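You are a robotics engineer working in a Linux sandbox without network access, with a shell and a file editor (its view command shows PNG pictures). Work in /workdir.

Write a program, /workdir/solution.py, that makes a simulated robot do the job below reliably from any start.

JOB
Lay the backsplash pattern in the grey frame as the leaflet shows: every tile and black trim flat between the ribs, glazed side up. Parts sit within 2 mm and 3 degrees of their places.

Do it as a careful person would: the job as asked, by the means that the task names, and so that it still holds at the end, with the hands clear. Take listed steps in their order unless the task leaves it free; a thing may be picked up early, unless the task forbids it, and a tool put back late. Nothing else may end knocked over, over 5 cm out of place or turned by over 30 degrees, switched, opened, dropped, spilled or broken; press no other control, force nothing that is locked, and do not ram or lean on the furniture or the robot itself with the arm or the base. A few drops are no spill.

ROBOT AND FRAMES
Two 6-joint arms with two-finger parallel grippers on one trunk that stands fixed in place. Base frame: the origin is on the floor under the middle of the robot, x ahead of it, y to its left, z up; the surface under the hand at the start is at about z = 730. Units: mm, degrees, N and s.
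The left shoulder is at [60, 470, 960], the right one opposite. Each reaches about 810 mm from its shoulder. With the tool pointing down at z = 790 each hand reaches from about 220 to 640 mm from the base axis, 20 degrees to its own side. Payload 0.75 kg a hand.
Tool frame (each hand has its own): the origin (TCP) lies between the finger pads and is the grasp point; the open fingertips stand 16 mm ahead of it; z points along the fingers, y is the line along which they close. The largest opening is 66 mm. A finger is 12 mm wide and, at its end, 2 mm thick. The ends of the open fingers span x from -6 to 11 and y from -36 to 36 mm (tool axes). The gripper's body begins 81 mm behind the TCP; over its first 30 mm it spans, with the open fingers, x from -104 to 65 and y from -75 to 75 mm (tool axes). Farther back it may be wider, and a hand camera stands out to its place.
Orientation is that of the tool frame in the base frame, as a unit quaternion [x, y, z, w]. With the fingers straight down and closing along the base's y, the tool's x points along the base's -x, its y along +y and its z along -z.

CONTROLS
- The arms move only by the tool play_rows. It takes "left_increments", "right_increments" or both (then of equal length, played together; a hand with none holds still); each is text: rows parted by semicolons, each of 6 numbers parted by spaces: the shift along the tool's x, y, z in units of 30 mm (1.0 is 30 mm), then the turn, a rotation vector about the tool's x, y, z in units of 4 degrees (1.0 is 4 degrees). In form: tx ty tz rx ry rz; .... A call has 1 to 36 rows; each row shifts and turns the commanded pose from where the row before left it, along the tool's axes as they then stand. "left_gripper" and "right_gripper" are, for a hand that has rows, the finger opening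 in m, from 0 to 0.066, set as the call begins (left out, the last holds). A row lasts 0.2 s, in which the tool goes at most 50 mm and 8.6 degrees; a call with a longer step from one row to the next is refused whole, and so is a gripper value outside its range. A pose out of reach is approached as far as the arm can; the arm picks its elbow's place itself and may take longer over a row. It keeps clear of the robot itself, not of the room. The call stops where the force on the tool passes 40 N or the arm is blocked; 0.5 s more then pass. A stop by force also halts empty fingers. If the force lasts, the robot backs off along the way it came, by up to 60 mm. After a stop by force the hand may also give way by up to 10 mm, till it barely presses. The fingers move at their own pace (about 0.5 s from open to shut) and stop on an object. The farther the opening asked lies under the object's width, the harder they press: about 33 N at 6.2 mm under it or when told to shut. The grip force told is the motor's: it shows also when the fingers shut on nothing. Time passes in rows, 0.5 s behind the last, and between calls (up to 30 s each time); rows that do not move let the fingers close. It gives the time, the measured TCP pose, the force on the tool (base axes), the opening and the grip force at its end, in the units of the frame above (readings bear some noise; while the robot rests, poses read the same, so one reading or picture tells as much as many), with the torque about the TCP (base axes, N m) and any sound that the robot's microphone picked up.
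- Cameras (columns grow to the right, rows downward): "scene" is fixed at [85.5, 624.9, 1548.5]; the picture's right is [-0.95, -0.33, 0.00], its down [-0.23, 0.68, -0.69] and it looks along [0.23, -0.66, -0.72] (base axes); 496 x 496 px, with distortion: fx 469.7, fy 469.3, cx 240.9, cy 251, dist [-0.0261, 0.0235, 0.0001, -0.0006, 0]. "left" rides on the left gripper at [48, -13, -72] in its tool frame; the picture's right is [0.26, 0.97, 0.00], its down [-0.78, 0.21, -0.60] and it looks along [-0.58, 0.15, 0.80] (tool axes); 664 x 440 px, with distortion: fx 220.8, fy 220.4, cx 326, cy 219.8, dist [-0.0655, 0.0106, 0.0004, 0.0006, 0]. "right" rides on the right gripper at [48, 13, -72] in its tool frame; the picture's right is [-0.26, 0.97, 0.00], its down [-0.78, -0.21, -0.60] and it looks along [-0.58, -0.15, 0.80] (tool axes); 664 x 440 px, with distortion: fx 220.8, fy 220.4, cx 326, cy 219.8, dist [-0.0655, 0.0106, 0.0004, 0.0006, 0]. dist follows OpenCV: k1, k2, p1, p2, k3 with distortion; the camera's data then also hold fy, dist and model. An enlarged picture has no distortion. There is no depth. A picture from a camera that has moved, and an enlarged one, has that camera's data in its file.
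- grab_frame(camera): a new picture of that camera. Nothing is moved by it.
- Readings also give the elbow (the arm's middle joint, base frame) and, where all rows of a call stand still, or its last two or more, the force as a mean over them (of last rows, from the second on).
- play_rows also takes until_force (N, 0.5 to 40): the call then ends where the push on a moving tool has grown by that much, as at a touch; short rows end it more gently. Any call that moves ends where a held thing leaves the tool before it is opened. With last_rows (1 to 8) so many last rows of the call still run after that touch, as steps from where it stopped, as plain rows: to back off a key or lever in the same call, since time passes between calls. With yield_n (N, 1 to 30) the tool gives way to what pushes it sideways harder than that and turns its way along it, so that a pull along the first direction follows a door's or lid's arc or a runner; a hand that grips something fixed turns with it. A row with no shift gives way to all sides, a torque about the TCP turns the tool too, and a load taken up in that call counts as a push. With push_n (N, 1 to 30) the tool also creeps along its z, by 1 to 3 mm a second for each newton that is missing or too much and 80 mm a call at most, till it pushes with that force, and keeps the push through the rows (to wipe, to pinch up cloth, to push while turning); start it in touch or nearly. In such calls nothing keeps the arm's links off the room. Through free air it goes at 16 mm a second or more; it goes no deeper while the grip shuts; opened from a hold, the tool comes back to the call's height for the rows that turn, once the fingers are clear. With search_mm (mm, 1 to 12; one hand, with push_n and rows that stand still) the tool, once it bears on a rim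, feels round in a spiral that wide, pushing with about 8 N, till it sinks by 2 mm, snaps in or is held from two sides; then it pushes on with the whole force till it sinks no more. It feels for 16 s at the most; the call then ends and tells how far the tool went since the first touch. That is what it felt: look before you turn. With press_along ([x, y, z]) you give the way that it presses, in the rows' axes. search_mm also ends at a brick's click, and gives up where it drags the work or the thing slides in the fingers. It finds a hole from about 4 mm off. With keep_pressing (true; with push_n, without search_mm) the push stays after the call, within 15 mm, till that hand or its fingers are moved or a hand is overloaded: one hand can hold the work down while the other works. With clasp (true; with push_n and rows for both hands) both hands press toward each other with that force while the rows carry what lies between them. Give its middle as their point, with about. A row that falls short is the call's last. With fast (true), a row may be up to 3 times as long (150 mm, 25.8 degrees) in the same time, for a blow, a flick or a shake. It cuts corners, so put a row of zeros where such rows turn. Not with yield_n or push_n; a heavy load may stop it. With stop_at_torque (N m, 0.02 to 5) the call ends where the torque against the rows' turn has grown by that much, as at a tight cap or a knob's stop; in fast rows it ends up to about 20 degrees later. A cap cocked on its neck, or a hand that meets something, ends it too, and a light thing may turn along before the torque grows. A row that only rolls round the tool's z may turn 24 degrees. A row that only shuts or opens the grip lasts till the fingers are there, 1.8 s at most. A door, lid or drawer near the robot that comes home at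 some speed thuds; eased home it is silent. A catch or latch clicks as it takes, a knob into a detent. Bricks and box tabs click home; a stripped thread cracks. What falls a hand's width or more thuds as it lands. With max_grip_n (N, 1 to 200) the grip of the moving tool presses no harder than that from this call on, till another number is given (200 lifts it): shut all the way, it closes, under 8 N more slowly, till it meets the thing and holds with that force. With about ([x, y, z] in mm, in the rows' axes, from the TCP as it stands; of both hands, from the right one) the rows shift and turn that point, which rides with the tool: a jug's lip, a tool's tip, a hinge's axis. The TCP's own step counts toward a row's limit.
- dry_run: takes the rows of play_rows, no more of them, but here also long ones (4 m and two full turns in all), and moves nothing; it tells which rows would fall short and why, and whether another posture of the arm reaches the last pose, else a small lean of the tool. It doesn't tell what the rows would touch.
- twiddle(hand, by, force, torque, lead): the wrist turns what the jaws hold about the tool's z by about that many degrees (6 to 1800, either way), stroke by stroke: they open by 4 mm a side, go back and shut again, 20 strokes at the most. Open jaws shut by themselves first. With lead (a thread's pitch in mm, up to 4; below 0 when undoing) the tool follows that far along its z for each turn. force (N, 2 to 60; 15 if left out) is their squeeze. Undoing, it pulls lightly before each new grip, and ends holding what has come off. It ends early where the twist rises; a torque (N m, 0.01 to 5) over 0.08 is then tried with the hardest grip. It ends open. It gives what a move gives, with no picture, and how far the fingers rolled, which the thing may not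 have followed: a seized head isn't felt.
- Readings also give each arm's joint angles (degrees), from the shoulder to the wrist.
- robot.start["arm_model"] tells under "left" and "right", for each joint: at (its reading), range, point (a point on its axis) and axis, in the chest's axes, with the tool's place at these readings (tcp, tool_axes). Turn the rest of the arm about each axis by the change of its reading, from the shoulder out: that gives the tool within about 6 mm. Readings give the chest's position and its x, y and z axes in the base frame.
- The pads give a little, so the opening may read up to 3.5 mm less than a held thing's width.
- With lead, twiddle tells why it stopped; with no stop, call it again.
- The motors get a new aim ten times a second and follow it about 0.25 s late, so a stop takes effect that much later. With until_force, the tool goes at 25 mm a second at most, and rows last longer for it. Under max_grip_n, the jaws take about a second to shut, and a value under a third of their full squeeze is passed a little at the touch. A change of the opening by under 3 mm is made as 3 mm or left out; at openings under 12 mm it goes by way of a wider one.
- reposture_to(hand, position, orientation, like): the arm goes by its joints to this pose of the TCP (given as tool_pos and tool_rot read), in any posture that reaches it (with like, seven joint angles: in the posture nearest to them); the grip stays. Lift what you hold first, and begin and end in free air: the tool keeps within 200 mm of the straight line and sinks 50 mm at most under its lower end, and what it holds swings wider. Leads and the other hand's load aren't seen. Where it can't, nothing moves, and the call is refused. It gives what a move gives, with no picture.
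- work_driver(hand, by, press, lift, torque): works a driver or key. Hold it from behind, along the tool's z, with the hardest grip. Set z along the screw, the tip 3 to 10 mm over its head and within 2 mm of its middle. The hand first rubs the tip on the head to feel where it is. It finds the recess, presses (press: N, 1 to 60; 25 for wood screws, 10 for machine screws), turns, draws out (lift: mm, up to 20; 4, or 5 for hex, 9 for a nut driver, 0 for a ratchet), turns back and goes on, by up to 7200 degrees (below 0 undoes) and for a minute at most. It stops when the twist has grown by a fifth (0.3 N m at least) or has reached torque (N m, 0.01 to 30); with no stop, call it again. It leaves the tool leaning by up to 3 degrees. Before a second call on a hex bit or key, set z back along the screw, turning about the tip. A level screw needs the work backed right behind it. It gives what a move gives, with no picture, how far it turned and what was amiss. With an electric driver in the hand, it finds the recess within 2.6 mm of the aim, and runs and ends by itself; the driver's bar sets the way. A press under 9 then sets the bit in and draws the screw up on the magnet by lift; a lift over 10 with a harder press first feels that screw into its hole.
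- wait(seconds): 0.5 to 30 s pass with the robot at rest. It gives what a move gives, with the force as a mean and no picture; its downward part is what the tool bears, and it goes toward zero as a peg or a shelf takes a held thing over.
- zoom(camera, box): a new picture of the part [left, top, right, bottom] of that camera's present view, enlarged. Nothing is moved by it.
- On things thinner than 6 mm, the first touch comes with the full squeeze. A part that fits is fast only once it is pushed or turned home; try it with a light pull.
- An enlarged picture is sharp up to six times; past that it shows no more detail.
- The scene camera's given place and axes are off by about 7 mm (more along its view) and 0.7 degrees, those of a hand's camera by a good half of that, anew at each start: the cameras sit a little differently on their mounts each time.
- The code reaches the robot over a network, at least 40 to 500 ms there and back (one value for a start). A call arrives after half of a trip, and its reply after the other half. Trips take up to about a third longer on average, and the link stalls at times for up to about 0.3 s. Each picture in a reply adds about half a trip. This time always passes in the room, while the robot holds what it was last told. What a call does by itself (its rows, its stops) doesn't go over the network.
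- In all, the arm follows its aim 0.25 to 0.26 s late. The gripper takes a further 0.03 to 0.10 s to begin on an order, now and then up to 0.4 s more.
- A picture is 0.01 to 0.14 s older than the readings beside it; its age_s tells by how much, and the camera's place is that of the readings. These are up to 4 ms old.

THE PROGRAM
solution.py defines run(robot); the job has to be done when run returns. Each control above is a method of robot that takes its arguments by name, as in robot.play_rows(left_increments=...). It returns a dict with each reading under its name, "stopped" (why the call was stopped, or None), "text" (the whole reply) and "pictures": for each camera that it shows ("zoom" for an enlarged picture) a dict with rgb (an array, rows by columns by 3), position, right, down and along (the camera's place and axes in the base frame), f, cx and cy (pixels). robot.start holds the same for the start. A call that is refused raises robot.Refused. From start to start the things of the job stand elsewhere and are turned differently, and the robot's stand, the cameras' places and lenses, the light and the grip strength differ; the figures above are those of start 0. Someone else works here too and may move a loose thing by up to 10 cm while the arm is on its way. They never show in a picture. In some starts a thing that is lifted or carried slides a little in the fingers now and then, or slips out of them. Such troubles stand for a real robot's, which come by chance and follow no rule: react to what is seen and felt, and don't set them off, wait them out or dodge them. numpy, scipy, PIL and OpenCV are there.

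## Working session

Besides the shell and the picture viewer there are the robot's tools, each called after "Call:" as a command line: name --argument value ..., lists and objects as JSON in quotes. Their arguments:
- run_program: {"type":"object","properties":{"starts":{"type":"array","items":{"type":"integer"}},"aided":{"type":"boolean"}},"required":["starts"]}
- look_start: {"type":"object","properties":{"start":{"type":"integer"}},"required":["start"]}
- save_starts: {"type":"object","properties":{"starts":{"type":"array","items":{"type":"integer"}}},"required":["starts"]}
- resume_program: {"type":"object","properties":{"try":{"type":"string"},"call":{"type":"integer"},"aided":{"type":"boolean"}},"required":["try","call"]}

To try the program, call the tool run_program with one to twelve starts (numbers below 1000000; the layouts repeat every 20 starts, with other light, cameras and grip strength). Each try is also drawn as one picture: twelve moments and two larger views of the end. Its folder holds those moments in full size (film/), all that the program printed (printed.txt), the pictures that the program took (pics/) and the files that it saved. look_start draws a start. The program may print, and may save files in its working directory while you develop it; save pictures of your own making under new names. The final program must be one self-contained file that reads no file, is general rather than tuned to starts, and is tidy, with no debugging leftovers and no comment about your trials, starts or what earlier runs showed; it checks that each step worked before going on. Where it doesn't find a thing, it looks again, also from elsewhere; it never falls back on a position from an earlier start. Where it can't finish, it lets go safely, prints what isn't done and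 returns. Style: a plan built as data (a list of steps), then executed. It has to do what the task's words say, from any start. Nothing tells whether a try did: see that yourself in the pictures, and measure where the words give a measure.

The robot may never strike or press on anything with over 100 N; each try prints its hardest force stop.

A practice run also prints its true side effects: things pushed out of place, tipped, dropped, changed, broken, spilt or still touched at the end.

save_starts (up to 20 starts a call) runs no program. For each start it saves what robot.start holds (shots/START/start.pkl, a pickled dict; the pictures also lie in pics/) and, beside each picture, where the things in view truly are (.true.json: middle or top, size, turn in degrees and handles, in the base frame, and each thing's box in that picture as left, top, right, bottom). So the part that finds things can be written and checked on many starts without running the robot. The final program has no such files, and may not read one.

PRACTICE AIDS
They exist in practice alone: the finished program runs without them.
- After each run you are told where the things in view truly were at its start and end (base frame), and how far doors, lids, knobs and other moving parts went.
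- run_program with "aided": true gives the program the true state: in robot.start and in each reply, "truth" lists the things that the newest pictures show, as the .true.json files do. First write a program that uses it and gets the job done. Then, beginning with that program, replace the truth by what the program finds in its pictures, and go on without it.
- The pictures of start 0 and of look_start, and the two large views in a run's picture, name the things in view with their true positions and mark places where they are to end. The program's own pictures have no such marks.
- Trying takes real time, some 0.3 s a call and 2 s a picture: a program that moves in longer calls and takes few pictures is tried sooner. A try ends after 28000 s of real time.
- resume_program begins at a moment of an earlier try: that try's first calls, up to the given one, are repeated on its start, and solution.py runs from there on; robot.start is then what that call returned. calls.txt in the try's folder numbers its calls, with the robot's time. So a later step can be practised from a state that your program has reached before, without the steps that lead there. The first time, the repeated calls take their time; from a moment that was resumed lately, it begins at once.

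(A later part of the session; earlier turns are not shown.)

```bash
cd /workdir/dev && python3 fin.py /workdir/dev/final_preview.py && sed -n 1,420p final_preview.py
```

```text
2047 lines; long: []
"""Lays the leaflet's backsplash pattern in the grey frame, with two arms and their hand cameras.

Units are mm and degrees. Poses are 4 x 4 matrices, in the base frame unless their name says otherwise.
"""
import itertools
from collections import Counter
from contextlib import suppress
from copy import copy
from dataclasses import dataclass, replace
from functools import cached_property

import cv2
import numpy as np
from numpy.linalg import inv, norm
from scipy.linalg import block_diag
from scipy.ndimage import gaussian_filter1d
from scipy.spatial.transform import Rotation


# ---------------------------------------------------------------- geometry

def motion(x=0.0, y=0.0, z=0.0, rx=0.0, ry=0.0, rz=0.0):
    """The pose with this shift and this rotation vector."""
    pose = np.eye(4)
    pose[:3, :3] = cv2.Rodrigues(np.radians([rx, ry, rz]))[0]
    pose[:3, 3] = x, y, z
    return pose


def twist(pose):
    """The shift and the rotation vector of a pose."""
    return np.r_[pose[:3, 3], Rotation.from_matrix(pose[:3, :3]).as_rotvec(degrees=True)]


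def apply(pose, points):
    return np.asarray(points, float) @ pose[:3, :3].T + pose[:3, 3]


def shifted(pose, shift):
    result = pose.copy()
    result[:3, 3] += shift
    return result


def raised(pose, height):
    return shifted(pose, (0, 0, height))


def wrap(angle, period=360):
    return (angle + period / 2) % period - period / 2


def heading(pose):
    return np.degrees(np.arctan2(pose[1, 0], pose[0, 0]))


def tilt(pose):
    return np.degrees(np.arccos(min(1.0, abs(pose[2, 2]))))


def first(items):
    return items[0]


def spread(*deviations):
    """A covariance with these standard deviations."""
    return np.diag(np.square(np.array(deviations, float)))


def box_corners(xs, ys, zs):
    return np.array(list(itertools.product(xs, ys, zs)), float)


def sample_lines(lines, step, margin, fewest=2):
    """Evenly spaced points on line segments, and the segments' directions there."""
    points, directions = [], []
    for start, end in np.array(lines, float):
        length = norm(end - start)
        along = (end - start) / length
        for distance in np.linspace(margin, length - margin, max(fewest, int((length - 2 * margin) / step) + 1)):
            points.append(start + along * distance)
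            directions.append(along)
    return np.array(points), np.array(directions)


def rectangle(length, width, z=0.0):
    """The sides of a centred rectangle, anticlockwise from above."""
    corners = [(sx * length / 2, sy * width / 2, z) for sx, sy in ((1, -1), (1, 1), (-1, 1), (-1, -1))]
    return list(zip(corners, corners[1:] + corners[:1]))


# ---------------------------------------------------------------- the job

BOARD_Z, FLOOR_Z = 742.0, 754.0
# How far the board reaches from the frame's middle: toward the robot, away from it, and to either side.
BOARD_BEHIND, BOARD_AHEAD, BOARD_ASIDE = 260.0, 135.0, 520.0
RIB_HEIGHT, GRID, PLAY = 5.0, 48.0, 1.25
FRAME_SIZE, OUTER_RIBS = (242.0, 338.0), (226.0, 322.0)
SIZES = {"square": (45.0, 45.0, 12.0), "long": (93.0, 45.0, 12.0),
         "short trim": (189.0, 14.0, 20.0), "long trim": (319.0, 14.0, 20.0)}
# For each glaze, and the bare clay under it: the mix of red, green, blue, colourfulness and saturation in which it
# stands out, and the limits that tell it from the others. These are logarithms, against the frame's grey: red over
# blue, green over both, and lightness.
GLAZES = {"blue": ((-0.8, -0.2, 1.0, 0.0, 0), ((-9, -0.38), (-0.3, 0.12), (-9, 9))),
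          "green": ((-0.8, 1.0, -0.2, 0.0, 0), ((-0.6, 0.25), (0.16, 9), (-9, 9))),
          "yellow": ((0.4, 0.6, -1.0, 0.0, 0), ((0.5, 9), (0.16, 9), (-9, 9))),
          "white": ((0.1, 0.2, 0.2, -0.5, 0), ((-0.3, 0.19), (-0.12, 0.12), (0.12, 9))),
          "shaded white": ((0.1, 0.2, 0.2, -0.5, 0), ((-0.3, 0.19), (-0.12, 0.12), (-0.16, 9))),
          "black": ((-0.15, -0.15, -0.1, 0.0, -200), ((-0.4, 0.2), (-0.15, 0.13), (-9, -0.5))),
          "clay": ((2.0, -2.8, 0.7, 0.0, 0), ((0.46, 9), (-0.4, 0.008), (-1.2, 9)))}


@dataclass(frozen=True)
class Place:
    """Where a part belongs: its middle and heading in the frame (x away from the robot, y to its left)."""
    name: str
    colour: str
    shape: str
    x: float
    y: float
    yaw: float = 0.0

    @property
    def kind(self):
        return self.colour, self.shape

    @property
    def pose(self):
        return motion(self.x, self.y, SIZES[self.shape][2], rz=self.yaw)


def tile_place(colour, rows, columns):
    """Rows count from the frame's far side, columns from its left."""
    shape = "square" if len(rows) == len(columns) else "long"
    return Place(f"{colour} {shape} tile at row {rows[0] + 1}, column {columns[0] + 1}", colour, shape,
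                 (1.5 - np.mean(rows)) * GRID, (2.5 - np.mean(columns)) * GRID, 90.0 * (len(columns) - 1))


# The leaflet's steps. Within a step the order leaves every tile one free side for a finger.
LEAFLET = [
    [tile_place(colour, (0,), (column,))
     for column, colour in enumerate(("blue", "white", "blue", "blue", "white", "blue"))],
    [tile_place("green", (1, 2), (2,)), tile_place("white", (1,), (0, 1)), tile_place("yellow", (2,), (1,)),
     tile_place("green", (2, 3), (0,)), tile_place("white", (3,), (1, 2))],
    [tile_place("white", (1,), (3, 4)), tile_place("green", (2, 3), (3,)), tile_place("yellow", (2,), (4,)),
     tile_place("green", (1, 2), (5,)), tile_place("white", (3,), (4, 5))],
    [Place("far trim", "black", "long trim", 104.5, 0.0, 90.0),
     Place("left trim", "black", "short trim", 0.0, 152.5), Place("right trim", "black", "short trim", 0.0, -152.5),
     Place("near trim", "black", "long trim", -104.5, 0.0, 90.0)],
]

PLACES = list(itertools.chain(*LEAFLET))


# ---------------------------------------------------------------- the arms

SIDES = {"left": 1, "right": -1}
ELBOW_OFFSET, UPPER_ARM, FOREARM, HAND = 59.55, 300.0, 300.0, 199.7
# The wrist stays this near to the shoulder, since a straight elbow may flip over.
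STRETCH = 600.0
DOWN = np.diag([-1.0, 1.0, -1.0, 1.0])
FULL_OPENING = 66.0
# The middle between the fingertips, in the tool frame, and the height at which it crosses the board when empty.
TIP, TRAVEL_Z = np.array([2.9, 0.0, 17.3]), 815.0
# The robot keeps its hands in front of its chest, and their low parts in front of its base.
CHEST_FRONT, BASE_FRONT, BASE_TOP = 125.0, 183.0, 840.0
# How far the command leads each joint (friction and sag), turning backward and forward.
JOINT_LEAD = np.array([[-0.1, -2.1, -0.65, -0.12, -0.25, -0.05], [0.1, -0.4, -0.05, 0.0, 0.1, 0.2]])


def shoulder(side):
    return np.array([60.0, 470.0 * SIDES[side], 960.0])


def forward(side, joints):
    """The tool's pose at these joint angles."""
    waist, lift, elbow, roll, bend, spin = joints
    return (motion(*shoulder(side), rz=waist) @ motion(ry=lift) @ motion(ELBOW_OFFSET, 0, UPPER_ARM, ry=elbow)
            @ motion(z=FOREARM, rz=roll) @ motion(ry=bend) @ motion(rz=spin) @ motion(z=HAND))


def inverse(side, pose):
    """The joint angles for a tool pose; out of reach they give a stretched arm."""
    wrist = pose[:3, 3] - HAND * pose[:3, 2] - shoulder(side)
    upper, crank = np.hypot(ELBOW_OFFSET, UPPER_ARM), np.arctan2(ELBOW_OFFSET, UPPER_ARM)
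    fold = np.arccos(np.clip((wrist @ wrist - upper ** 2 - FOREARM ** 2) / (2 * upper * FOREARM), -1, 1))
    lift = (np.arctan2(norm(wrist[:2]), wrist[2]) - crank
            - np.arctan2(FOREARM * np.sin(fold), upper + FOREARM * np.cos(fold)))
    waist, lift, elbow = np.degrees([np.arctan2(wrist[1], wrist[0]), lift, crank + fold])
    rest = (motion(rz=waist) @ motion(ry=lift + elbow))[:3, :3].T @ pose[:3, :3]
    return np.r_[waist, lift, elbow, np.degrees([np.arctan2(rest[1, 2], rest[0, 2]), np.arccos(min(1.0, rest[2, 2])),
                                                 np.arctan2(rest[2, 1], -rest[2, 0])])]


def wrist_room(joints):
    """How many degrees the wrist is bent beyond the straight line where it would flip over."""
    roll, bend = np.radians(joints[3]), joints[4]
    return bend * (np.cos(roll) + 0.7 * abs(np.sin(roll))) - 12


def within_limits(joints, margin):
    _, lift, elbow, _, bend, spin = joints
    return (lift < 68 - margin and 30 + 2 * margin < elbow < 165 and bend < 122 - margin and abs(spin) < 165
            and wrist_room(joints) > 0)


def tool_pose(position, yaw=0.0, lean=0.0):
    """The tool pointing down, turned by yaw, with the wrist leaning toward the camera's side."""
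    return motion(*position, rz=yaw) @ DOWN @ motion(ry=-lean)


def parking(side):
    return tool_pose((340, 440 * SIDES[side], 930))


def reading(reply, side):
    pose = motion(*reply[side + "_tool_pos"])
    pose[:3, :3] = Rotation.from_quat(reply[side + "_tool_rot"]).as_matrix()
    return pose


class Arm:
    """One arm. It takes true poses and allows for the joints' offsets, sag and friction."""

    def __init__(self, robot, side):
        self.robot, self.side = robot, side
        self.offsets = np.zeros(6)
        self.mount_error = np.zeros(6)
        self.grey = None
        self.leads = JOINT_LEAD.copy()
        self.turning = np.zeros(6, int)
        self.command, self.adrift = reading(robot.start, side), True
        self.read(robot.start)

    def read(self, reply):
        self.joints = inverse(self.side, reading(reply, self.side))
        self.opening = reply[self.side + "_opening"]

    @property
    def pose(self):
        return forward(self.side, self.joints + self.offsets)

    @property
    def lead(self):
        return inverse(self.side, self.command) - self.joints

    def joints_for(self, pose):
        """The joint readings for a true pose, or for one drawn toward the shoulder if the arm would overstretch."""
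        x, y, z = pose[:3, 3] - HAND * pose[:3, 2] - shoulder(self.side)
        excess = max(0.0, 1 - np.sqrt(max(STRETCH ** 2 - z ** 2, 1.0)) / np.hypot(x, y))
        return inverse(self.side, shifted(pose, (-excess * x, -excess * y, 0))) - self.offsets

    def reaches(self, pose, margin=0.0):
        return within_limits(self.joints_for(pose), margin)

    def line(self, start, goal, step):
        """Poses on a straight line. The hand turns the way that keeps its wrist off the stop, and does not flip it."""
        def chart(pose):
            axis = np.cross(pose[:3, 2], (0, 0, 1))
            lean = axis / max(norm(axis), 1e-9) * tilt(pose)
            yaw, bearing = heading(motion(0, 0, 0, *-lean) @ pose @ DOWN), inverse(self.side, pose)[0]
            return np.r_[pose[:3, 3], bearing + wrap(yaw - bearing), apply(motion(rz=-yaw), lean)[:2]]

        begin, end = chart(start), chart(goal)
        count = int(max(norm((end - begin)[:3]) / step, norm((end - begin)[3:]) / 6.5)) + 1
        poses = [motion(*point[:3], rz=point[3]) @ motion(rx=point[4], ry=point[5]) @ DOWN
                 for point in np.linspace(begin, end, count + 1)[1:]]
        for pose in poses[:-1]:
            upright = -min(0.0, wrist_room(self.joints_for(pose)))
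            sideways = motion(rz=inverse(self.side, pose)[0])[:3, 1]
            pose[:3, :3] = motion(0, 0, 0, *sideways * upright)[:3, :3] @ pose[:3, :3]
            pose[2, 3] += 0.7 * upright
        return poses

    def play(self, commands, opening=None, **options):
        """Sends the command through these poses (as the motors read them); returns why it stopped, if it did.
        After a stop or a row out of reach the robot sets the command anew, and it is no longer known exactly."""
        rows = []
        for command in commands:
            whole = twist(inv(self.command) @ command)
            count = int(max(norm(whole[:3]) / 48, norm(whole[3:]) / 8.4)) + 1
            for left in range(count, 0, -1):
                step = twist(inv(self.command) @ command) / left
                self.command = self.command @ motion(*step)
                rows.append(" ".join(f"{value:.5f}" for value in step / (30, 30, 30, 4, 4, 4)))
        if opening is not None:
            options[self.side + "_gripper"] = float(np.clip(opening, 0, FULL_OPENING)) / 1000
        for done in range(0, len(rows), 36):
            options[self.side + "_increments"] = ";".join(rows[done:done + 36])
            reply = self.robot.play_rows(**options)
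            self.read(reply)
            if reply["stopped"] or "out of reach" in reply["text"]:
                self.command, self.adrift = reading(reply, self.side), True
                return reply["stopped"]
        return None

    def move(self, *waypoints, step=32.0, learn=0.15, **options):
        """Moves through true poses. In free air it also learns, at this rate, how far each joint trails."""
        start, joints, lead, commands = self.pose, self.joints, self.lead, []
        for goal in waypoints:
            for pose in self.line(start, goal, step):
                change = self.joints_for(pose) - joints
                moving = np.abs(change) > 0.03
                self.turning = np.where(moving, change > 0, self.turning)
                lead = np.where(moving, self.leads[self.turning, range(6)], lead)
                joints = np.where(moving, joints + change, joints)
                commands.append(forward(self.side, joints + lead))
            start = goal
        driven = np.abs(joints - self.joints) > 0.25
        stopped = self.play(commands, **options)
        if learn and not self.adrift:
            lesson = driven * np.clip(self.lead - self.leads[self.turning, range(6)], -0.8, 0.8)
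            self.leads += 0.15 * lesson
            self.leads[self.turning, range(6)] += learn * lesson
        return stopped

    def travel(self, goal, height=TRAVEL_Z, load=(TIP,), farthest=np.inf, **options):
        """Goes up, across and down, with a pause at the corners, which the trailing arm would cut. On the way across,
        the load (points in the tool frame) stays above the height, and its low parts stay between the robot's base
        and the farthest x."""
        def lifted(pose):
            pose = raised(pose, max(0.0, height - apply(pose, load)[:, 2].min()))
            xs = [x for x, _, z in apply(pose, load) if z < BASE_TOP] or [BASE_FRONT]
            return shifted(pose, (np.clip(0, BASE_FRONT - min(xs), farthest - max(xs)), 0, 0))

        start, end = lifted(self.pose), lifted(goal)
        if self.adrift:
            self.regain(start)
        across = map(lifted, self.line(start, end, 40))
        stopped = self.move(start, start, start, *across, end, end, goal, step=45, **options)
        if self.adrift and not stopped:
            self.regain(end)
            stopped = self.move(end, goal)
        return stopped

    def regain(self, pose):
        """Makes the command known again, in the free air above this pose."""
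        self.move(raised(pose, 25))
        with suppress(self.robot.Refused):
            self.reposture(raised(pose, 25))

    def settle(self, goal, tolerance, tries=6):
        """Comes down on the goal until the fingertips are within the tolerance (level, vertical, angle) of it."""
        aim = goal
        for attempt in range(tries):
            if attempt:
                self.move(raised(aim, 8), step=6, learn=0.3)
            if self.move(aim, step=6, learn=0.35) or self.adrift or self.is_at(goal, tolerance):
                return
            aim = raised(aim, np.clip(0.3 * (apply(goal, TIP) - apply(self.pose, TIP))[2], -0.6, 1.0))

    def is_at(self, goal, tolerance):
        miss = apply(goal, TIP) - apply(self.pose, TIP)
        angle = norm(twist(inv(self.pose) @ goal)[3:])
        return bool(np.all(np.array([norm(miss[:2]), abs(miss[2]), angle]) <= tolerance))

    def reposture(self, goal):
        """Goes to a pose by the joints, after which the command is known exactly."""
        joints = self.joints_for(goal) + self.leads.mean(0)
        command = forward(self.side, joints)
        self.read(self.robot.reposture_to(
            hand=self.side, position=command[:3, 3].tolist(),
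            orientation=Rotation.from_matrix(command[:3, :3]).as_quat().tolist(),
            like=np.insert(joints * ((-1, 1, 1, -1, 1, -1) if self.side == "left" else 1), 2, 0).tolist()))
        self.command, self.adrift = command, False

    def grip(self, opening):
        self.play([self.command], opening)

    def back_off(self):
        """Lets go of what the other hand holds too."""
        self.grip(44)
        self.move(self.pose @ motion(z=-60), step=12, learn=0)

    def relax(self):
        """Stops pressing on whatever the hand touches."""
        self.play([forward(self.side, self.joints + self.leads.mean(0))])


# ---------------------------------------------------------------- pictures

# A finger, in the tool frame, with y counted from its pad: the tip's corners and the edges that start there.
TIP_NEAR, TIP_OUTER, TIP_FAR = np.array([[7.79, 0, 17.39], [7.67, 1.58, 17.78], [-2.06, -0.15, 17.04]])
EDGE_OUTER, EDGE_FAR = np.array([[0.195, 0.442, -1], [-0.368, 0.102, -1]])
FINGER_BULK = [
    np.array([TIP_NEAR, TIP_OUTER, TIP_FAR, TIP_OUTER + 66 * EDGE_OUTER, TIP_FAR + 75 * EDGE_FAR, (20, 5, -49)]),
    np.array([(x, y, z) for x, z in ((21, -41), (27, -46), (30, -53), (30, -80), (-20, -80), (-20, -52))
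              for y in (4, 28)] + [(30, 45, -80), (-33, 45, -80)], float)]


def camera_mount(side):
    """The hand camera's nominal pose in the tool frame."""
    sign = SIDES[side]
    along, right = np.array([-0.5767, 0.1525 * sign, 0.8026]), np.array([0.2556 * sign, 0.9668, 0.0])
    return axes_pose((48.3, -12.8 * sign, -72.2), right, np.cross(along, right), along)


def axes_pose(position, *axes):
    pose = motion(*position)
    pose[:3, :3] = Rotation.from_matrix(np.transpose(axes)).as_matrix()
    return pose


def on_finger(points, sign, opening):
    return (np.asarray(points) + (0, opening / 2, 0)) * (1, sign, 1)


def colour_planes(shades):
    red, green, blue = np.moveaxis(shades, -1, 0)
    return np.stack([red - blue, green - (red + blue) / 2, (red + green + blue) / 3], -1)


class View:
    """A hand camera's picture, freed of distortion, with the arm's state at that moment."""

    def __init__(self, arm, picture):
        self.arm, self.opening = arm, arm.opening
        given = axes_pose(picture["position"], picture["right"], picture["down"], picture["along"])
        self.joints = inverse(arm.side, given @ inv(camera_mount(arm.side)))
        self.focal, self.centre = picture["f"], np.array([picture["cx"], picture["cy"]])
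```

```bash
cd /workdir/dev && sed -n 420,830p final_preview.py
```

```text
        self.focal, self.centre = picture["f"], np.array([picture["cx"], picture["cy"]])
        rgb = picture["rgb"].astype(np.float32)
        self.outside = np.ones(rgb.shape[:2], np.uint8)
        self.outside[3:-3, 3:-3] = 0
        if "dist" in picture:
            lens = np.array([[self.focal, 0, self.centre[0]], [0, picture["fy"], self.centre[1]], [0, 0, 1]])
            self.centre = self.centre + 30
            ideal = np.array([[self.focal, 0, self.centre[0]], [0, self.focal, self.centre[1]], [0, 0, 1]])
            maps = cv2.initUndistortRectifyMap(lens, np.array(picture["dist"]), None, ideal,
                                               (rgb.shape[1] + 60, rgb.shape[0] + 60), cv2.CV_32FC1)
            rgb = cv2.remap(rgb, *maps, cv2.INTER_CUBIC, borderMode=cv2.BORDER_REPLICATE).clip(0, 255)
            self.outside = cv2.remap(self.outside, *maps, cv2.INTER_NEAREST, borderValue=1)
            self.outside[:, :3] = self.outside[:, -3:] = self.outside[:3] = self.outside[-3:] = 1
        self.rgb = rgb
        self.shades = np.log(rgb + 5)
        self.light = self.shades.mean(2)
        self.glazes = {}

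    @property
    def from_tool(self):
        return inv(camera_mount(self.arm.side)) @ motion(*self.arm.mount_error)

    @property
    def from_base(self):
        return self.from_tool @ inv(forward(self.arm.side, self.joints + self.arm.offsets))

    def project(self, points):
        return points[..., :2] / np.maximum(points[..., 2:], 1.0) * self.focal + self.centre

    def at(self, image, pixels):
        rows = np.clip(pixels[..., 1] + 0.5, 0, image.shape[0] - 1).astype(int)
        return image[rows, np.clip(pixels[..., 0] + 0.5, 0, image.shape[1] - 1).astype(int)]

    @cached_property
    def unclipped(self):
        """The picture, with what an overexposed camera cuts off as much lighter than grey as white glaze is."""
        cut_off = np.clip((blurred(self.rgb.min(2), 0.8) - 225) / 29, 0, 1)
        return np.maximum(self.rgb, cut_off[..., None] * np.float32(1.4 * self.arm.grey))

    @cached_property
    def hues(self):
        return colour_planes(blurred(np.log(self.unclipped + 5), 0.8) - np.float32(np.log(self.arm.grey + 5)))

    def brightened(self, points):
        """This view, made so much lighter that white glaze at these points counts as white even in the shade."""
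        view, lightness = copy(self), np.median(self.at(self.hues, self.project(points))[:, 2])
        view.hues, view.glazes = self.hues + np.float32((0, 0, np.clip(0.33 - lightness, 0, 0.6))), {}
        return view

    def glaze(self, colour):
        """Two planes: one in which this glaze stands out, and how like the glaze each pixel is."""
        if colour not in self.glazes:
            mix, limits = map(np.float32, GLAZES[colour])
            inside = np.minimum(self.hues - limits[:, 0], limits[:, 1] - self.hues) / np.float32((0.1, 0.06, 0.15))
            balanced = self.unclipped * np.float32(140 / self.arm.grey)
            red, green, blue = cv2.split(balanced)
            highest = np.maximum(np.maximum(red, green), blue)
            colourfulness = highest - np.minimum(np.minimum(red, green), blue)
            self.glazes[colour] = np.dstack([balanced @ mix[:3] + colourfulness * (mix[3] + mix[4] / (highest + 20)),
                                             np.clip(0.5 + np.minimum.reduce(cv2.split(inside)) / 2, 0, 1)])
        return self.glazes[colour]

    def covered(self, solids=(), margin=2):
        """The pixels that show the fingers or one of these convex solids (corners in the camera's frame)."""
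        fingers = [apply(self.from_tool, on_finger(bulk, sign, self.opening))
                   for bulk in FINGER_BULK for sign in (1, -1)]
        mask = np.zeros_like(self.outside)
        for corners in fingers + list(solids):
            front, back = corners[corners[:, 2] > 5], corners[corners[:, 2] <= 5]
            cuts = [a + (b - a) * (a[2] - 5) / (a[2] - b[2]) for a in front for b in back]
            if len(front):
                outline = cv2.convexHull(np.round(self.project(np.array([*front, *cuts]))).astype(np.int32))
                cv2.fillConvexPoly(mask, outline, 1)
        mask[int(self.centre[1] + 0.7 * self.focal):] = 1
        return (cv2.dilate(mask, np.ones((2 * margin + 1,) * 2, np.uint8)) | self.outside) > 0

    def profiles(self, image, pixels, normals, reach):
        """The image along each normal, in half pixels, averaged a little along the edge."""
        across = np.arange(-2 * reach, 2 * reach + 1)[:, None, None] / 2
        along, normals = np.array([-1.5, 0, 1.5])[:, None], normals[:, None, None]
        grid = pixels[:, None, None] + across * normals + along * normals[..., ::-1] * (-1, 1)
        grid = grid.astype(np.float32).reshape(len(pixels), -1, 2)
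        values = cv2.remap(image, grid, None, cv2.INTER_CUBIC, borderMode=cv2.BORDER_REPLICATE)
        return values.reshape(len(pixels), -1, 3, *image.shape[2:]).mean(2)


@dataclass
class Edges:
    """Points on a model's edges, how such an edge shows in a picture, and how far the real ones may lie off."""
    points: np.ndarray
    directions: np.ndarray
    image: np.ndarray
    response: callable
    hidden: np.ndarray
    slop: float = 0.0

    def shown(self, view, pose):
        """The visible points, their pixels and the edges' normals there."""
        seen = apply(pose, self.points)
        pixels = view.project(seen)
        tangents = view.project(apply(pose, self.points + 0.1 * self.directions)) - pixels
        normals = tangents[:, ::-1] * (-1, 1) / (norm(tangents, axis=1)[:, None] + 1e-12)
        visible = (seen[:, 2] > 15) & (norm(seen, axis=1) < 2.3 * view.focal) & ~view.at(self.hidden, pixels)
        return self.points[visible], pixels[visible], normals[visible]

    def strengths(self, view, pixels, normals, reach):
        return self.response(view.profiles(self.image, pixels, normals, reach + 3))[:, 6:-6]

    def find(self, view, pose, reach):
        """The visible points' count, and for those found: the points, their pixels and the edges' normals."""
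        points, pixels, normals = self.shown(view, pose)
        if not len(points):
            return 0, points, pixels, normals
        reach += round(2 * self.slop * view.focal / np.median(apply(pose, points)[:, 2]))
        strength = self.strengths(view, pixels, normals, reach)
        best = np.clip(strength.argmax(1), 1, strength.shape[1] - 2)
        before, peak, after = (strength[np.arange(len(best)), best + k] for k in (-1, 0, 1))
        offset = (best + 0.5 * (before - after) / np.minimum(before - 2 * peak + after, -1e-9)) / 2 - reach
        found = (peak > 1) & (peak >= before) & (peak >= after)
        return len(points), points[found], (pixels + offset[:, None] * normals)[found], normals[found]


def ridge_response(profiles):
    return -gaussian_filter1d(profiles - profiles.mean(1, keepdims=True), 1.6, axis=1, order=2) * 170


def falling_response(level):
    """The response to a drop by about this much, going outward."""
    return lambda profiles: -gaussian_filter1d(profiles, 1.6, axis=1, order=1) * 6 / level


@dataclass
class Fit:
    """A model's pose in the camera's frame, what the picture tells about it, and how many edge points agree."""
    pose: np.ndarray
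    information: np.ndarray
    agreeing: int
    visible: int

    @property
    def support(self):
        return self.agreeing / max(self.visible, 1)


def pixel_slopes(view, pose, points, normals):
    """By how many pixels these points of a model move along the normals for each part of a twist of the model."""
    seen = apply(pose, points)
    slopes = np.c_[normals, -(normals * seen[:, :2]).sum(1) / seen[:, 2]] * (view.focal / seen[:, 2:]) @ pose[:3, :3]
    return np.c_[slopes, np.radians(np.cross(points, slopes))]


def catch_edges(view, pose, prior, edge_sets, reach=20, count=1000):
    """The likeliest pose that puts a model's edges on strong ones in the picture, by a random search. It tells
    apart lines that lie too close together for a fit to choose between them."""
    scans = [(pixel_slopes(view, pose, points, normals), np.tanh(edges.strengths(view, pixels, normals, reach) / 4))
             for edges in edge_sets for points, pixels, normals in [edges.shown(view, pose)] if len(points)]
    if not scans:
        return pose
    slopes, strengths = map(np.vstack, zip(*scans))
    random, root, best = np.random.default_rng(0), np.linalg.cholesky(prior), np.zeros((1, 6))
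    for width, blur in ((1, 4), (0.6, 3), (0.35, 2), (0.2, 1.5), (0.1, 1), (0.05, 0.5)):
        trials = best[random.integers(len(best), size=count)] + random.normal(size=(count, 6)) * width
        columns = np.clip(np.round(2 * (trials @ (slopes @ root).T + reach)).astype(int), 0, 4 * reach)
        scores = gaussian_filter1d(strengths, blur, axis=1)[np.arange(len(slopes)), columns].sum(1)
        best = trials[np.argsort((trials ** 2).sum(1) / 2 - scores)[:20]]
    return pose @ motion(*root @ best[0])


def fit_edges(view, pose, prior, edge_sets, reaches, expected=None, swell=0.01):
    """Adjusts a model's pose to its edges. The prior is a covariance about the expected pose, in the model's frame.
    All edges together may seem to lie farther in or out than they do, by about swell pixels."""
    expected = pose if expected is None else expected
    stiffness, bias = block_diag(inv(prior), swell ** -2), 0.0
    for reach in reaches:
        counts, *marks = zip(*(edges.find(view, pose, reach) for edges in edge_sets))
        slops = np.repeat([edges.slop for edges in edge_sets], [len(points) for points in marks[0]])
        points, pixels, normals = map(np.vstack, marks)
        for _ in range(4):
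            seen = apply(pose, points)
            noise = np.hypot(1, 2 * slops * view.focal / seen[:, 2])
            misses = ((view.project(seen) - pixels) * normals).sum(1) + bias
            jacobian = np.c_[pixel_slopes(view, pose, points, normals), np.ones(len(points))]
            weighted = jacobian.T * (2 / (noise ** 2 + (6 * misses / reach) ** 2))
            information = weighted @ jacobian
            pull = weighted @ misses + stiffness @ np.r_[twist(inv(expected) @ pose), bias]
            change = -np.linalg.solve(information + stiffness, pull)
            pose, bias = pose @ motion(*change[:6]), bias + change[6]
    shared = np.outer(information[:6, 6], information[6, :6]) / (information + stiffness)[6, 6]
    agreeing = int((np.abs(misses) < noise * min(1.5, 0.5 * reaches[-1])).sum())
    return Fit(pose, information[:6, :6] - shared, agreeing, sum(counts))


def search(view, pose, prior, stages, seed=0, count=1500):
    """Random search, ever narrower, for the pose that puts each stage's weighted points on its image's high values."""
    random, root, best = np.random.default_rng(seed), np.linalg.cholesky(prior), np.zeros((1, 6))
    for width, terms in stages:
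        trials = best[random.integers(len(best), size=count)] + random.normal(size=(count, 6)) @ root.T * width
        turns = Rotation.from_rotvec(trials[:, 3:], degrees=True).as_matrix()
        scores = 0
        for image, points, weights in terms:
            placed = points @ turns.transpose(0, 2, 1) + trials[:, None, :3]
            scores = scores + (view.at(image, view.project(apply(pose, placed))) * weights).sum(1)
        best = trials[np.argsort(-scores)[:20]]
    return pose @ motion(*best[0])


def blurred(image, sigma):
    return cv2.GaussianBlur(image.astype(np.float32), (0, 0), sigma)


def contours(mask):
    return [contour[:, 0].astype(float) for contour in cv2.findContours(mask, cv2.RETR_LIST, cv2.CHAIN_APPROX_NONE)[0]]


def opened(mask, size):
    """The mask without what is thinner than this many pixels."""
    return cv2.morphologyEx(np.uint8(mask), cv2.MORPH_OPEN, np.ones((size, size), np.uint8))


def locate_fingers(view, level):
    """The tool frame as the camera truly sees it, from the outlines of the fingers, which are darker than the level."""
    outline = [TIP_OUTER + 28 * EDGE_OUTER, TIP_OUTER, TIP_NEAR, TIP_FAR, TIP_FAR + 30 * EDGE_FAR]
    lines = []
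    for sign in (1, -1):
        corners = on_finger(outline, sign, view.opening)[::sign]
        lines += zip(corners, corners[1:])
    points, directions = sample_lines(lines, 1.0, 0.6)
    outward = np.cross(directions, apply(inv(view.from_tool), np.zeros(3)) - points)
    outward /= norm(outward, axis=1)[:, None]
    dark = -np.tanh(3 * (view.light - np.log(level))) * (1 - view.outside)
    pairs, weights = np.vstack([points - outward, points + outward])[::3], np.repeat([1, -1], len(points))[::3]
    scale = view.focal / 220
    stages = [(width, [(blurred(dark, blur * scale), pairs, weights)]) for width, blur in ((1, 3), (0.4, 2), (0.15, 1))]
    prior = spread(5, 4, 5, 0.4, 0.4, 0.4)
    nominal = inv(camera_mount(view.arm.side))
    edges = Edges(points, directions, -view.rgb.mean(2), falling_response(20), view.outside > 0)
    return fit_edges(view, search(view, nominal, prior, stages), prior, [edges], (6, 4, 3, 3), nominal)


# ---------------------------------------------------------------- the frame and the parts

def rib_lines():
    """The ribs' crests in the frame, in pieces one grid step long, and the four outer ribs."""
    pieces = set()
    for place in itertools.chain(*LEAFLET[:3]):
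        length, width, _ = SIZES[place.shape]
        for start, end in rectangle(length + 3, width + 3):
            ends = apply(place.pose, np.linspace(start, end, 1 + round(norm(np.subtract(end, start)) / GRID)))
            ends = [(round(x), round(y), RIB_HEIGHT) for x, y, _ in ends]
            pieces.update(tuple(sorted(pair)) for pair in zip(ends, ends[1:]))
    return sorted(pieces) + rectangle(*OUTER_RIBS, RIB_HEIGHT)


RIB_POINTS, RIB_DIRECTIONS = sample_lines(rib_lines(), 4.0, 3.0)


def over_frame(frame, points):
    return np.all(np.abs(apply(inv(frame), points)[..., :2]) < np.divide(FRAME_SIZE, 2), axis=-1)


def on_board(board, points, margin=0.0):
    """Whether points lie over the board, whose pose is that of the frame at first. Beyond its far end stands the
    leaflet, with tiles pictured on it. The margin keeps away from the other three edges."""
    ahead, aside = np.moveaxis((points - board[:3, 3])[..., :2], -1, 0)
    return (margin - BOARD_BEHIND < ahead) & (ahead < BOARD_AHEAD) & (np.abs(aside) < BOARD_ASIDE - 3 * margin)


@dataclass(eq=False)
class Part:
    """A tile or trim. Its pose has the origin in the middle of the upper face and x along the long side. A trim that
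    has fallen over has its glaze toward y (fallen is 1) or away from it (-1). A stray part has left the spot where
    it lay at first. A laid part has a place, and a seat: its pose in the frame."""
    colour: str
    shape: str
    pose: np.ndarray
    fallen: int = 0
    stray: bool = False
    place: Place = None
    seat: np.ndarray = None

    @property
    def kind(self):
        return self.colour, self.shape

    @property
    def face(self):
        return "clay" if self.fallen else self.colour

    @property
    def size(self):
        length, width, height = SIZES[self.shape]
        return np.array((length, height, width) if self.fallen else (length, width, height))

    @property
    def is_trim(self):
        return "trim" in self.shape

    @property
    def turns(self):
        """The turns after which it has the same outline."""
        return (0, 90, 180, 270) if self.shape == "square" else (0, 180)

    @property
    def view_yaws(self):
        """The hand's yaws for a picture of all of it: a trim lies across the picture."""
        return [wrap(heading(self.pose) + turn) for turn in (90, -90)] if self.is_trim else [0]

    def contains(self, points, grow=0.0):
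        inside = apply(inv(self.pose), points) + (0, 0, self.size[2] / 2)
        return np.all(np.abs(inside) < self.size / 2 + grow, axis=-1)

    def spans(self, points, grow=0.0):
        """Which of the points lie above or below it."""
        return np.all(np.abs(apply(inv(self.pose), points)[..., :2]) < self.size[:2] / 2 + grow, axis=-1)

    def blocks(self, eye, points):
        """Which of the points it hides from the eye."""
        start, ends = (apply(inv(self.pose), p) + (0, 0, self.size[2] / 2) for p in (eye, points))
        half = self.size / 2 + (2.0, 2.0, 0.3)
        crossings = (np.array([-half, half])[:, None] - start) / (ends - start + 1e-9)
        return crossings.min(0).max(1) < np.minimum(crossings.max(0).min(1), 1.0)

    def corners(self, grow=0.0):
        length, width = self.size[:2] / 2 + grow
        return box_corners((-length, length), (-width, width), (0, -self.size[2]))

    def grid(self, grow=0.0, z=0.0):
        """Points all over its upper face, or a level parallel to it."""
        return box_corners(*(np.linspace(-half, half, int(half / 4) + 2) for half in self.size[:2] / 2 + grow), (z,))

    def solid(self, view, grow=2.0):
        """Its corners in the camera's frame."""
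        return apply(view.from_base @ self.pose, self.corners(grow))

    def nearest_turn(self, pose):
        """That turn of the pose which is nearest to its own."""
        turned = (pose @ motion(rz=turn) for turn in self.turns)
        return min(turned, key=lambda pose: abs(heading(inv(pose) @ self.pose)))

    def offsets_from(self, pose):
        """How far its upper corners lie from where they would at that pose: along, across and in height."""
        corners = self.corners()[::2]
        return apply(inv(self.nearest_turn(pose)) @ self.pose, corners) - corners


GLAZE_DEPTH, GLAZE_RADIUS, GLAZE_INSET, CLAY_INSET = 2.7, 1.5, 0.1, 0.8
# Lightnesses at which black glaze may part from the shadows beside it.
SHADOW_LEVELS = (-0.7, -0.9)


def outline(part, eye):
    """Points on the outline of the rounded glaze, or of a fallen trim's clay, as seen from this point, and the
    outline's directions."""
    points, directions = sample_lines(rectangle(*part.size[:2]), 3.0 if part.is_trim else 2.0, 2.5, 14)
    outward, up = np.cross(directions, (0, 0, 1)), np.array([0.0, 0.0, 1.0])
    facing = (((eye - points) * outward).sum(1) > 0)[:, None]
    if part.fallen:
        glazed = outward[:, 1:2] * part.fallen > 0.5
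        return points - np.where(glazed, GLAZE_DEPTH * outward, facing * part.size[2] * up), directions
    centres = points - GLAZE_RADIUS * (outward + up)
    across = np.cross(directions, eye - centres)
    across /= norm(across, axis=1)[:, None]
    return np.where(facing, points - GLAZE_DEPTH * up - GLAZE_INSET * outward,
                    centres + GLAZE_RADIUS * across), directions


def glaze_response(profiles):
    """A drop in contrast with the glaze just inside it and, preferably, none outside."""
    contrast, likeness = np.moveaxis(profiles, -1, 0)
    inside = np.max([np.roll(likeness, k, axis=1) for k in (3, 4, 5, 6)], 0)
    outside = np.min([np.roll(likeness, -k, axis=1) for k in (3, 4, 5, 6)], 0)
    return -gaussian_filter1d(contrast, 1.6, axis=1, order=1) * inside * (1 - 0.5 * outside)


def visible_edges(part, eye):
    """The part's edges as seen from this point: for each colour that they bound, points and directions. White glaze
    fades into the shade on a tile's side, and black into the shadow at a trim's ends: there the clay is taken."""
    points, directions = outline(part, eye)
    (length, width, height), side = part.size, int(np.sign(eye[1]))
    if part.face == "white":
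        facing = (np.cross(directions, (0, 0, 1)) * (eye - points)).sum(1) > 0.003 * eye @ eye
        return [("shaded white" if part.place else "white", points[~facing], directions[~facing]),
                ("clay", points[facing], -directions[facing])]
    if part.face != "black" or abs(eye[1]) < 0.27 * eye[2] + width / 2:
        return [(part.face, points, directions)]
    levels = -GLAZE_DEPTH, RIB_HEIGHT - height
    ends = [[(end * (length / 2 - CLAY_INSET), side * width / 2, z) for z in levels[::end * side]]
            for end in (1, -1) if end * eye[0] < length / 2]
    lengthwise = np.abs(directions[:, 0]) > 0.5
    return [("black", points[lengthwise], directions[lengthwise]), ("clay", *sample_lines(ends, 0.7, 2.0))]


def part_edges(view, part, pose, hidden, others=(), into=np.eye(4)):
    """The edges of a part at about this pose in the camera, as those of a model in which it has the pose into."""
    camera = inv(view.from_base)
    for colour, points, directions in visible_edges(part, inv(pose)[:3, 3]):
        in_base, shown = apply(camera @ pose, points), np.ones(len(points), bool)
        for other in others:
            if other is not part:
                shown &= ~other.blocks(camera[:3, 3], in_base)
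        yield Edges(apply(into, points[shown]), directions[shown] @ into[:3, :3].T, view.glaze(colour),
                    glaze_response, hidden)


def fit_part(view, part, pose, prior, others):
    """The part's pose in the camera, from a guess with this covariance. Against others of its colour it has no edge,
    except where it lies on them and shows its side."""
    alike, eye = [other for other in others if other.face == part.face], inv(pose)[:3, 3]
    beside = [other for other in alike if other.pose[2, 3] > part.pose[2, 3] - 6]
    plain = cv2.erode(np.uint8(view.glaze(part.face)[..., 1] > 0.5), np.ones((7, 7), np.uint8)) > 0
    behind, near = (view.covered([other.solid(view, 0.0) for other in group], margin=1) for group in (alike, beside))
```

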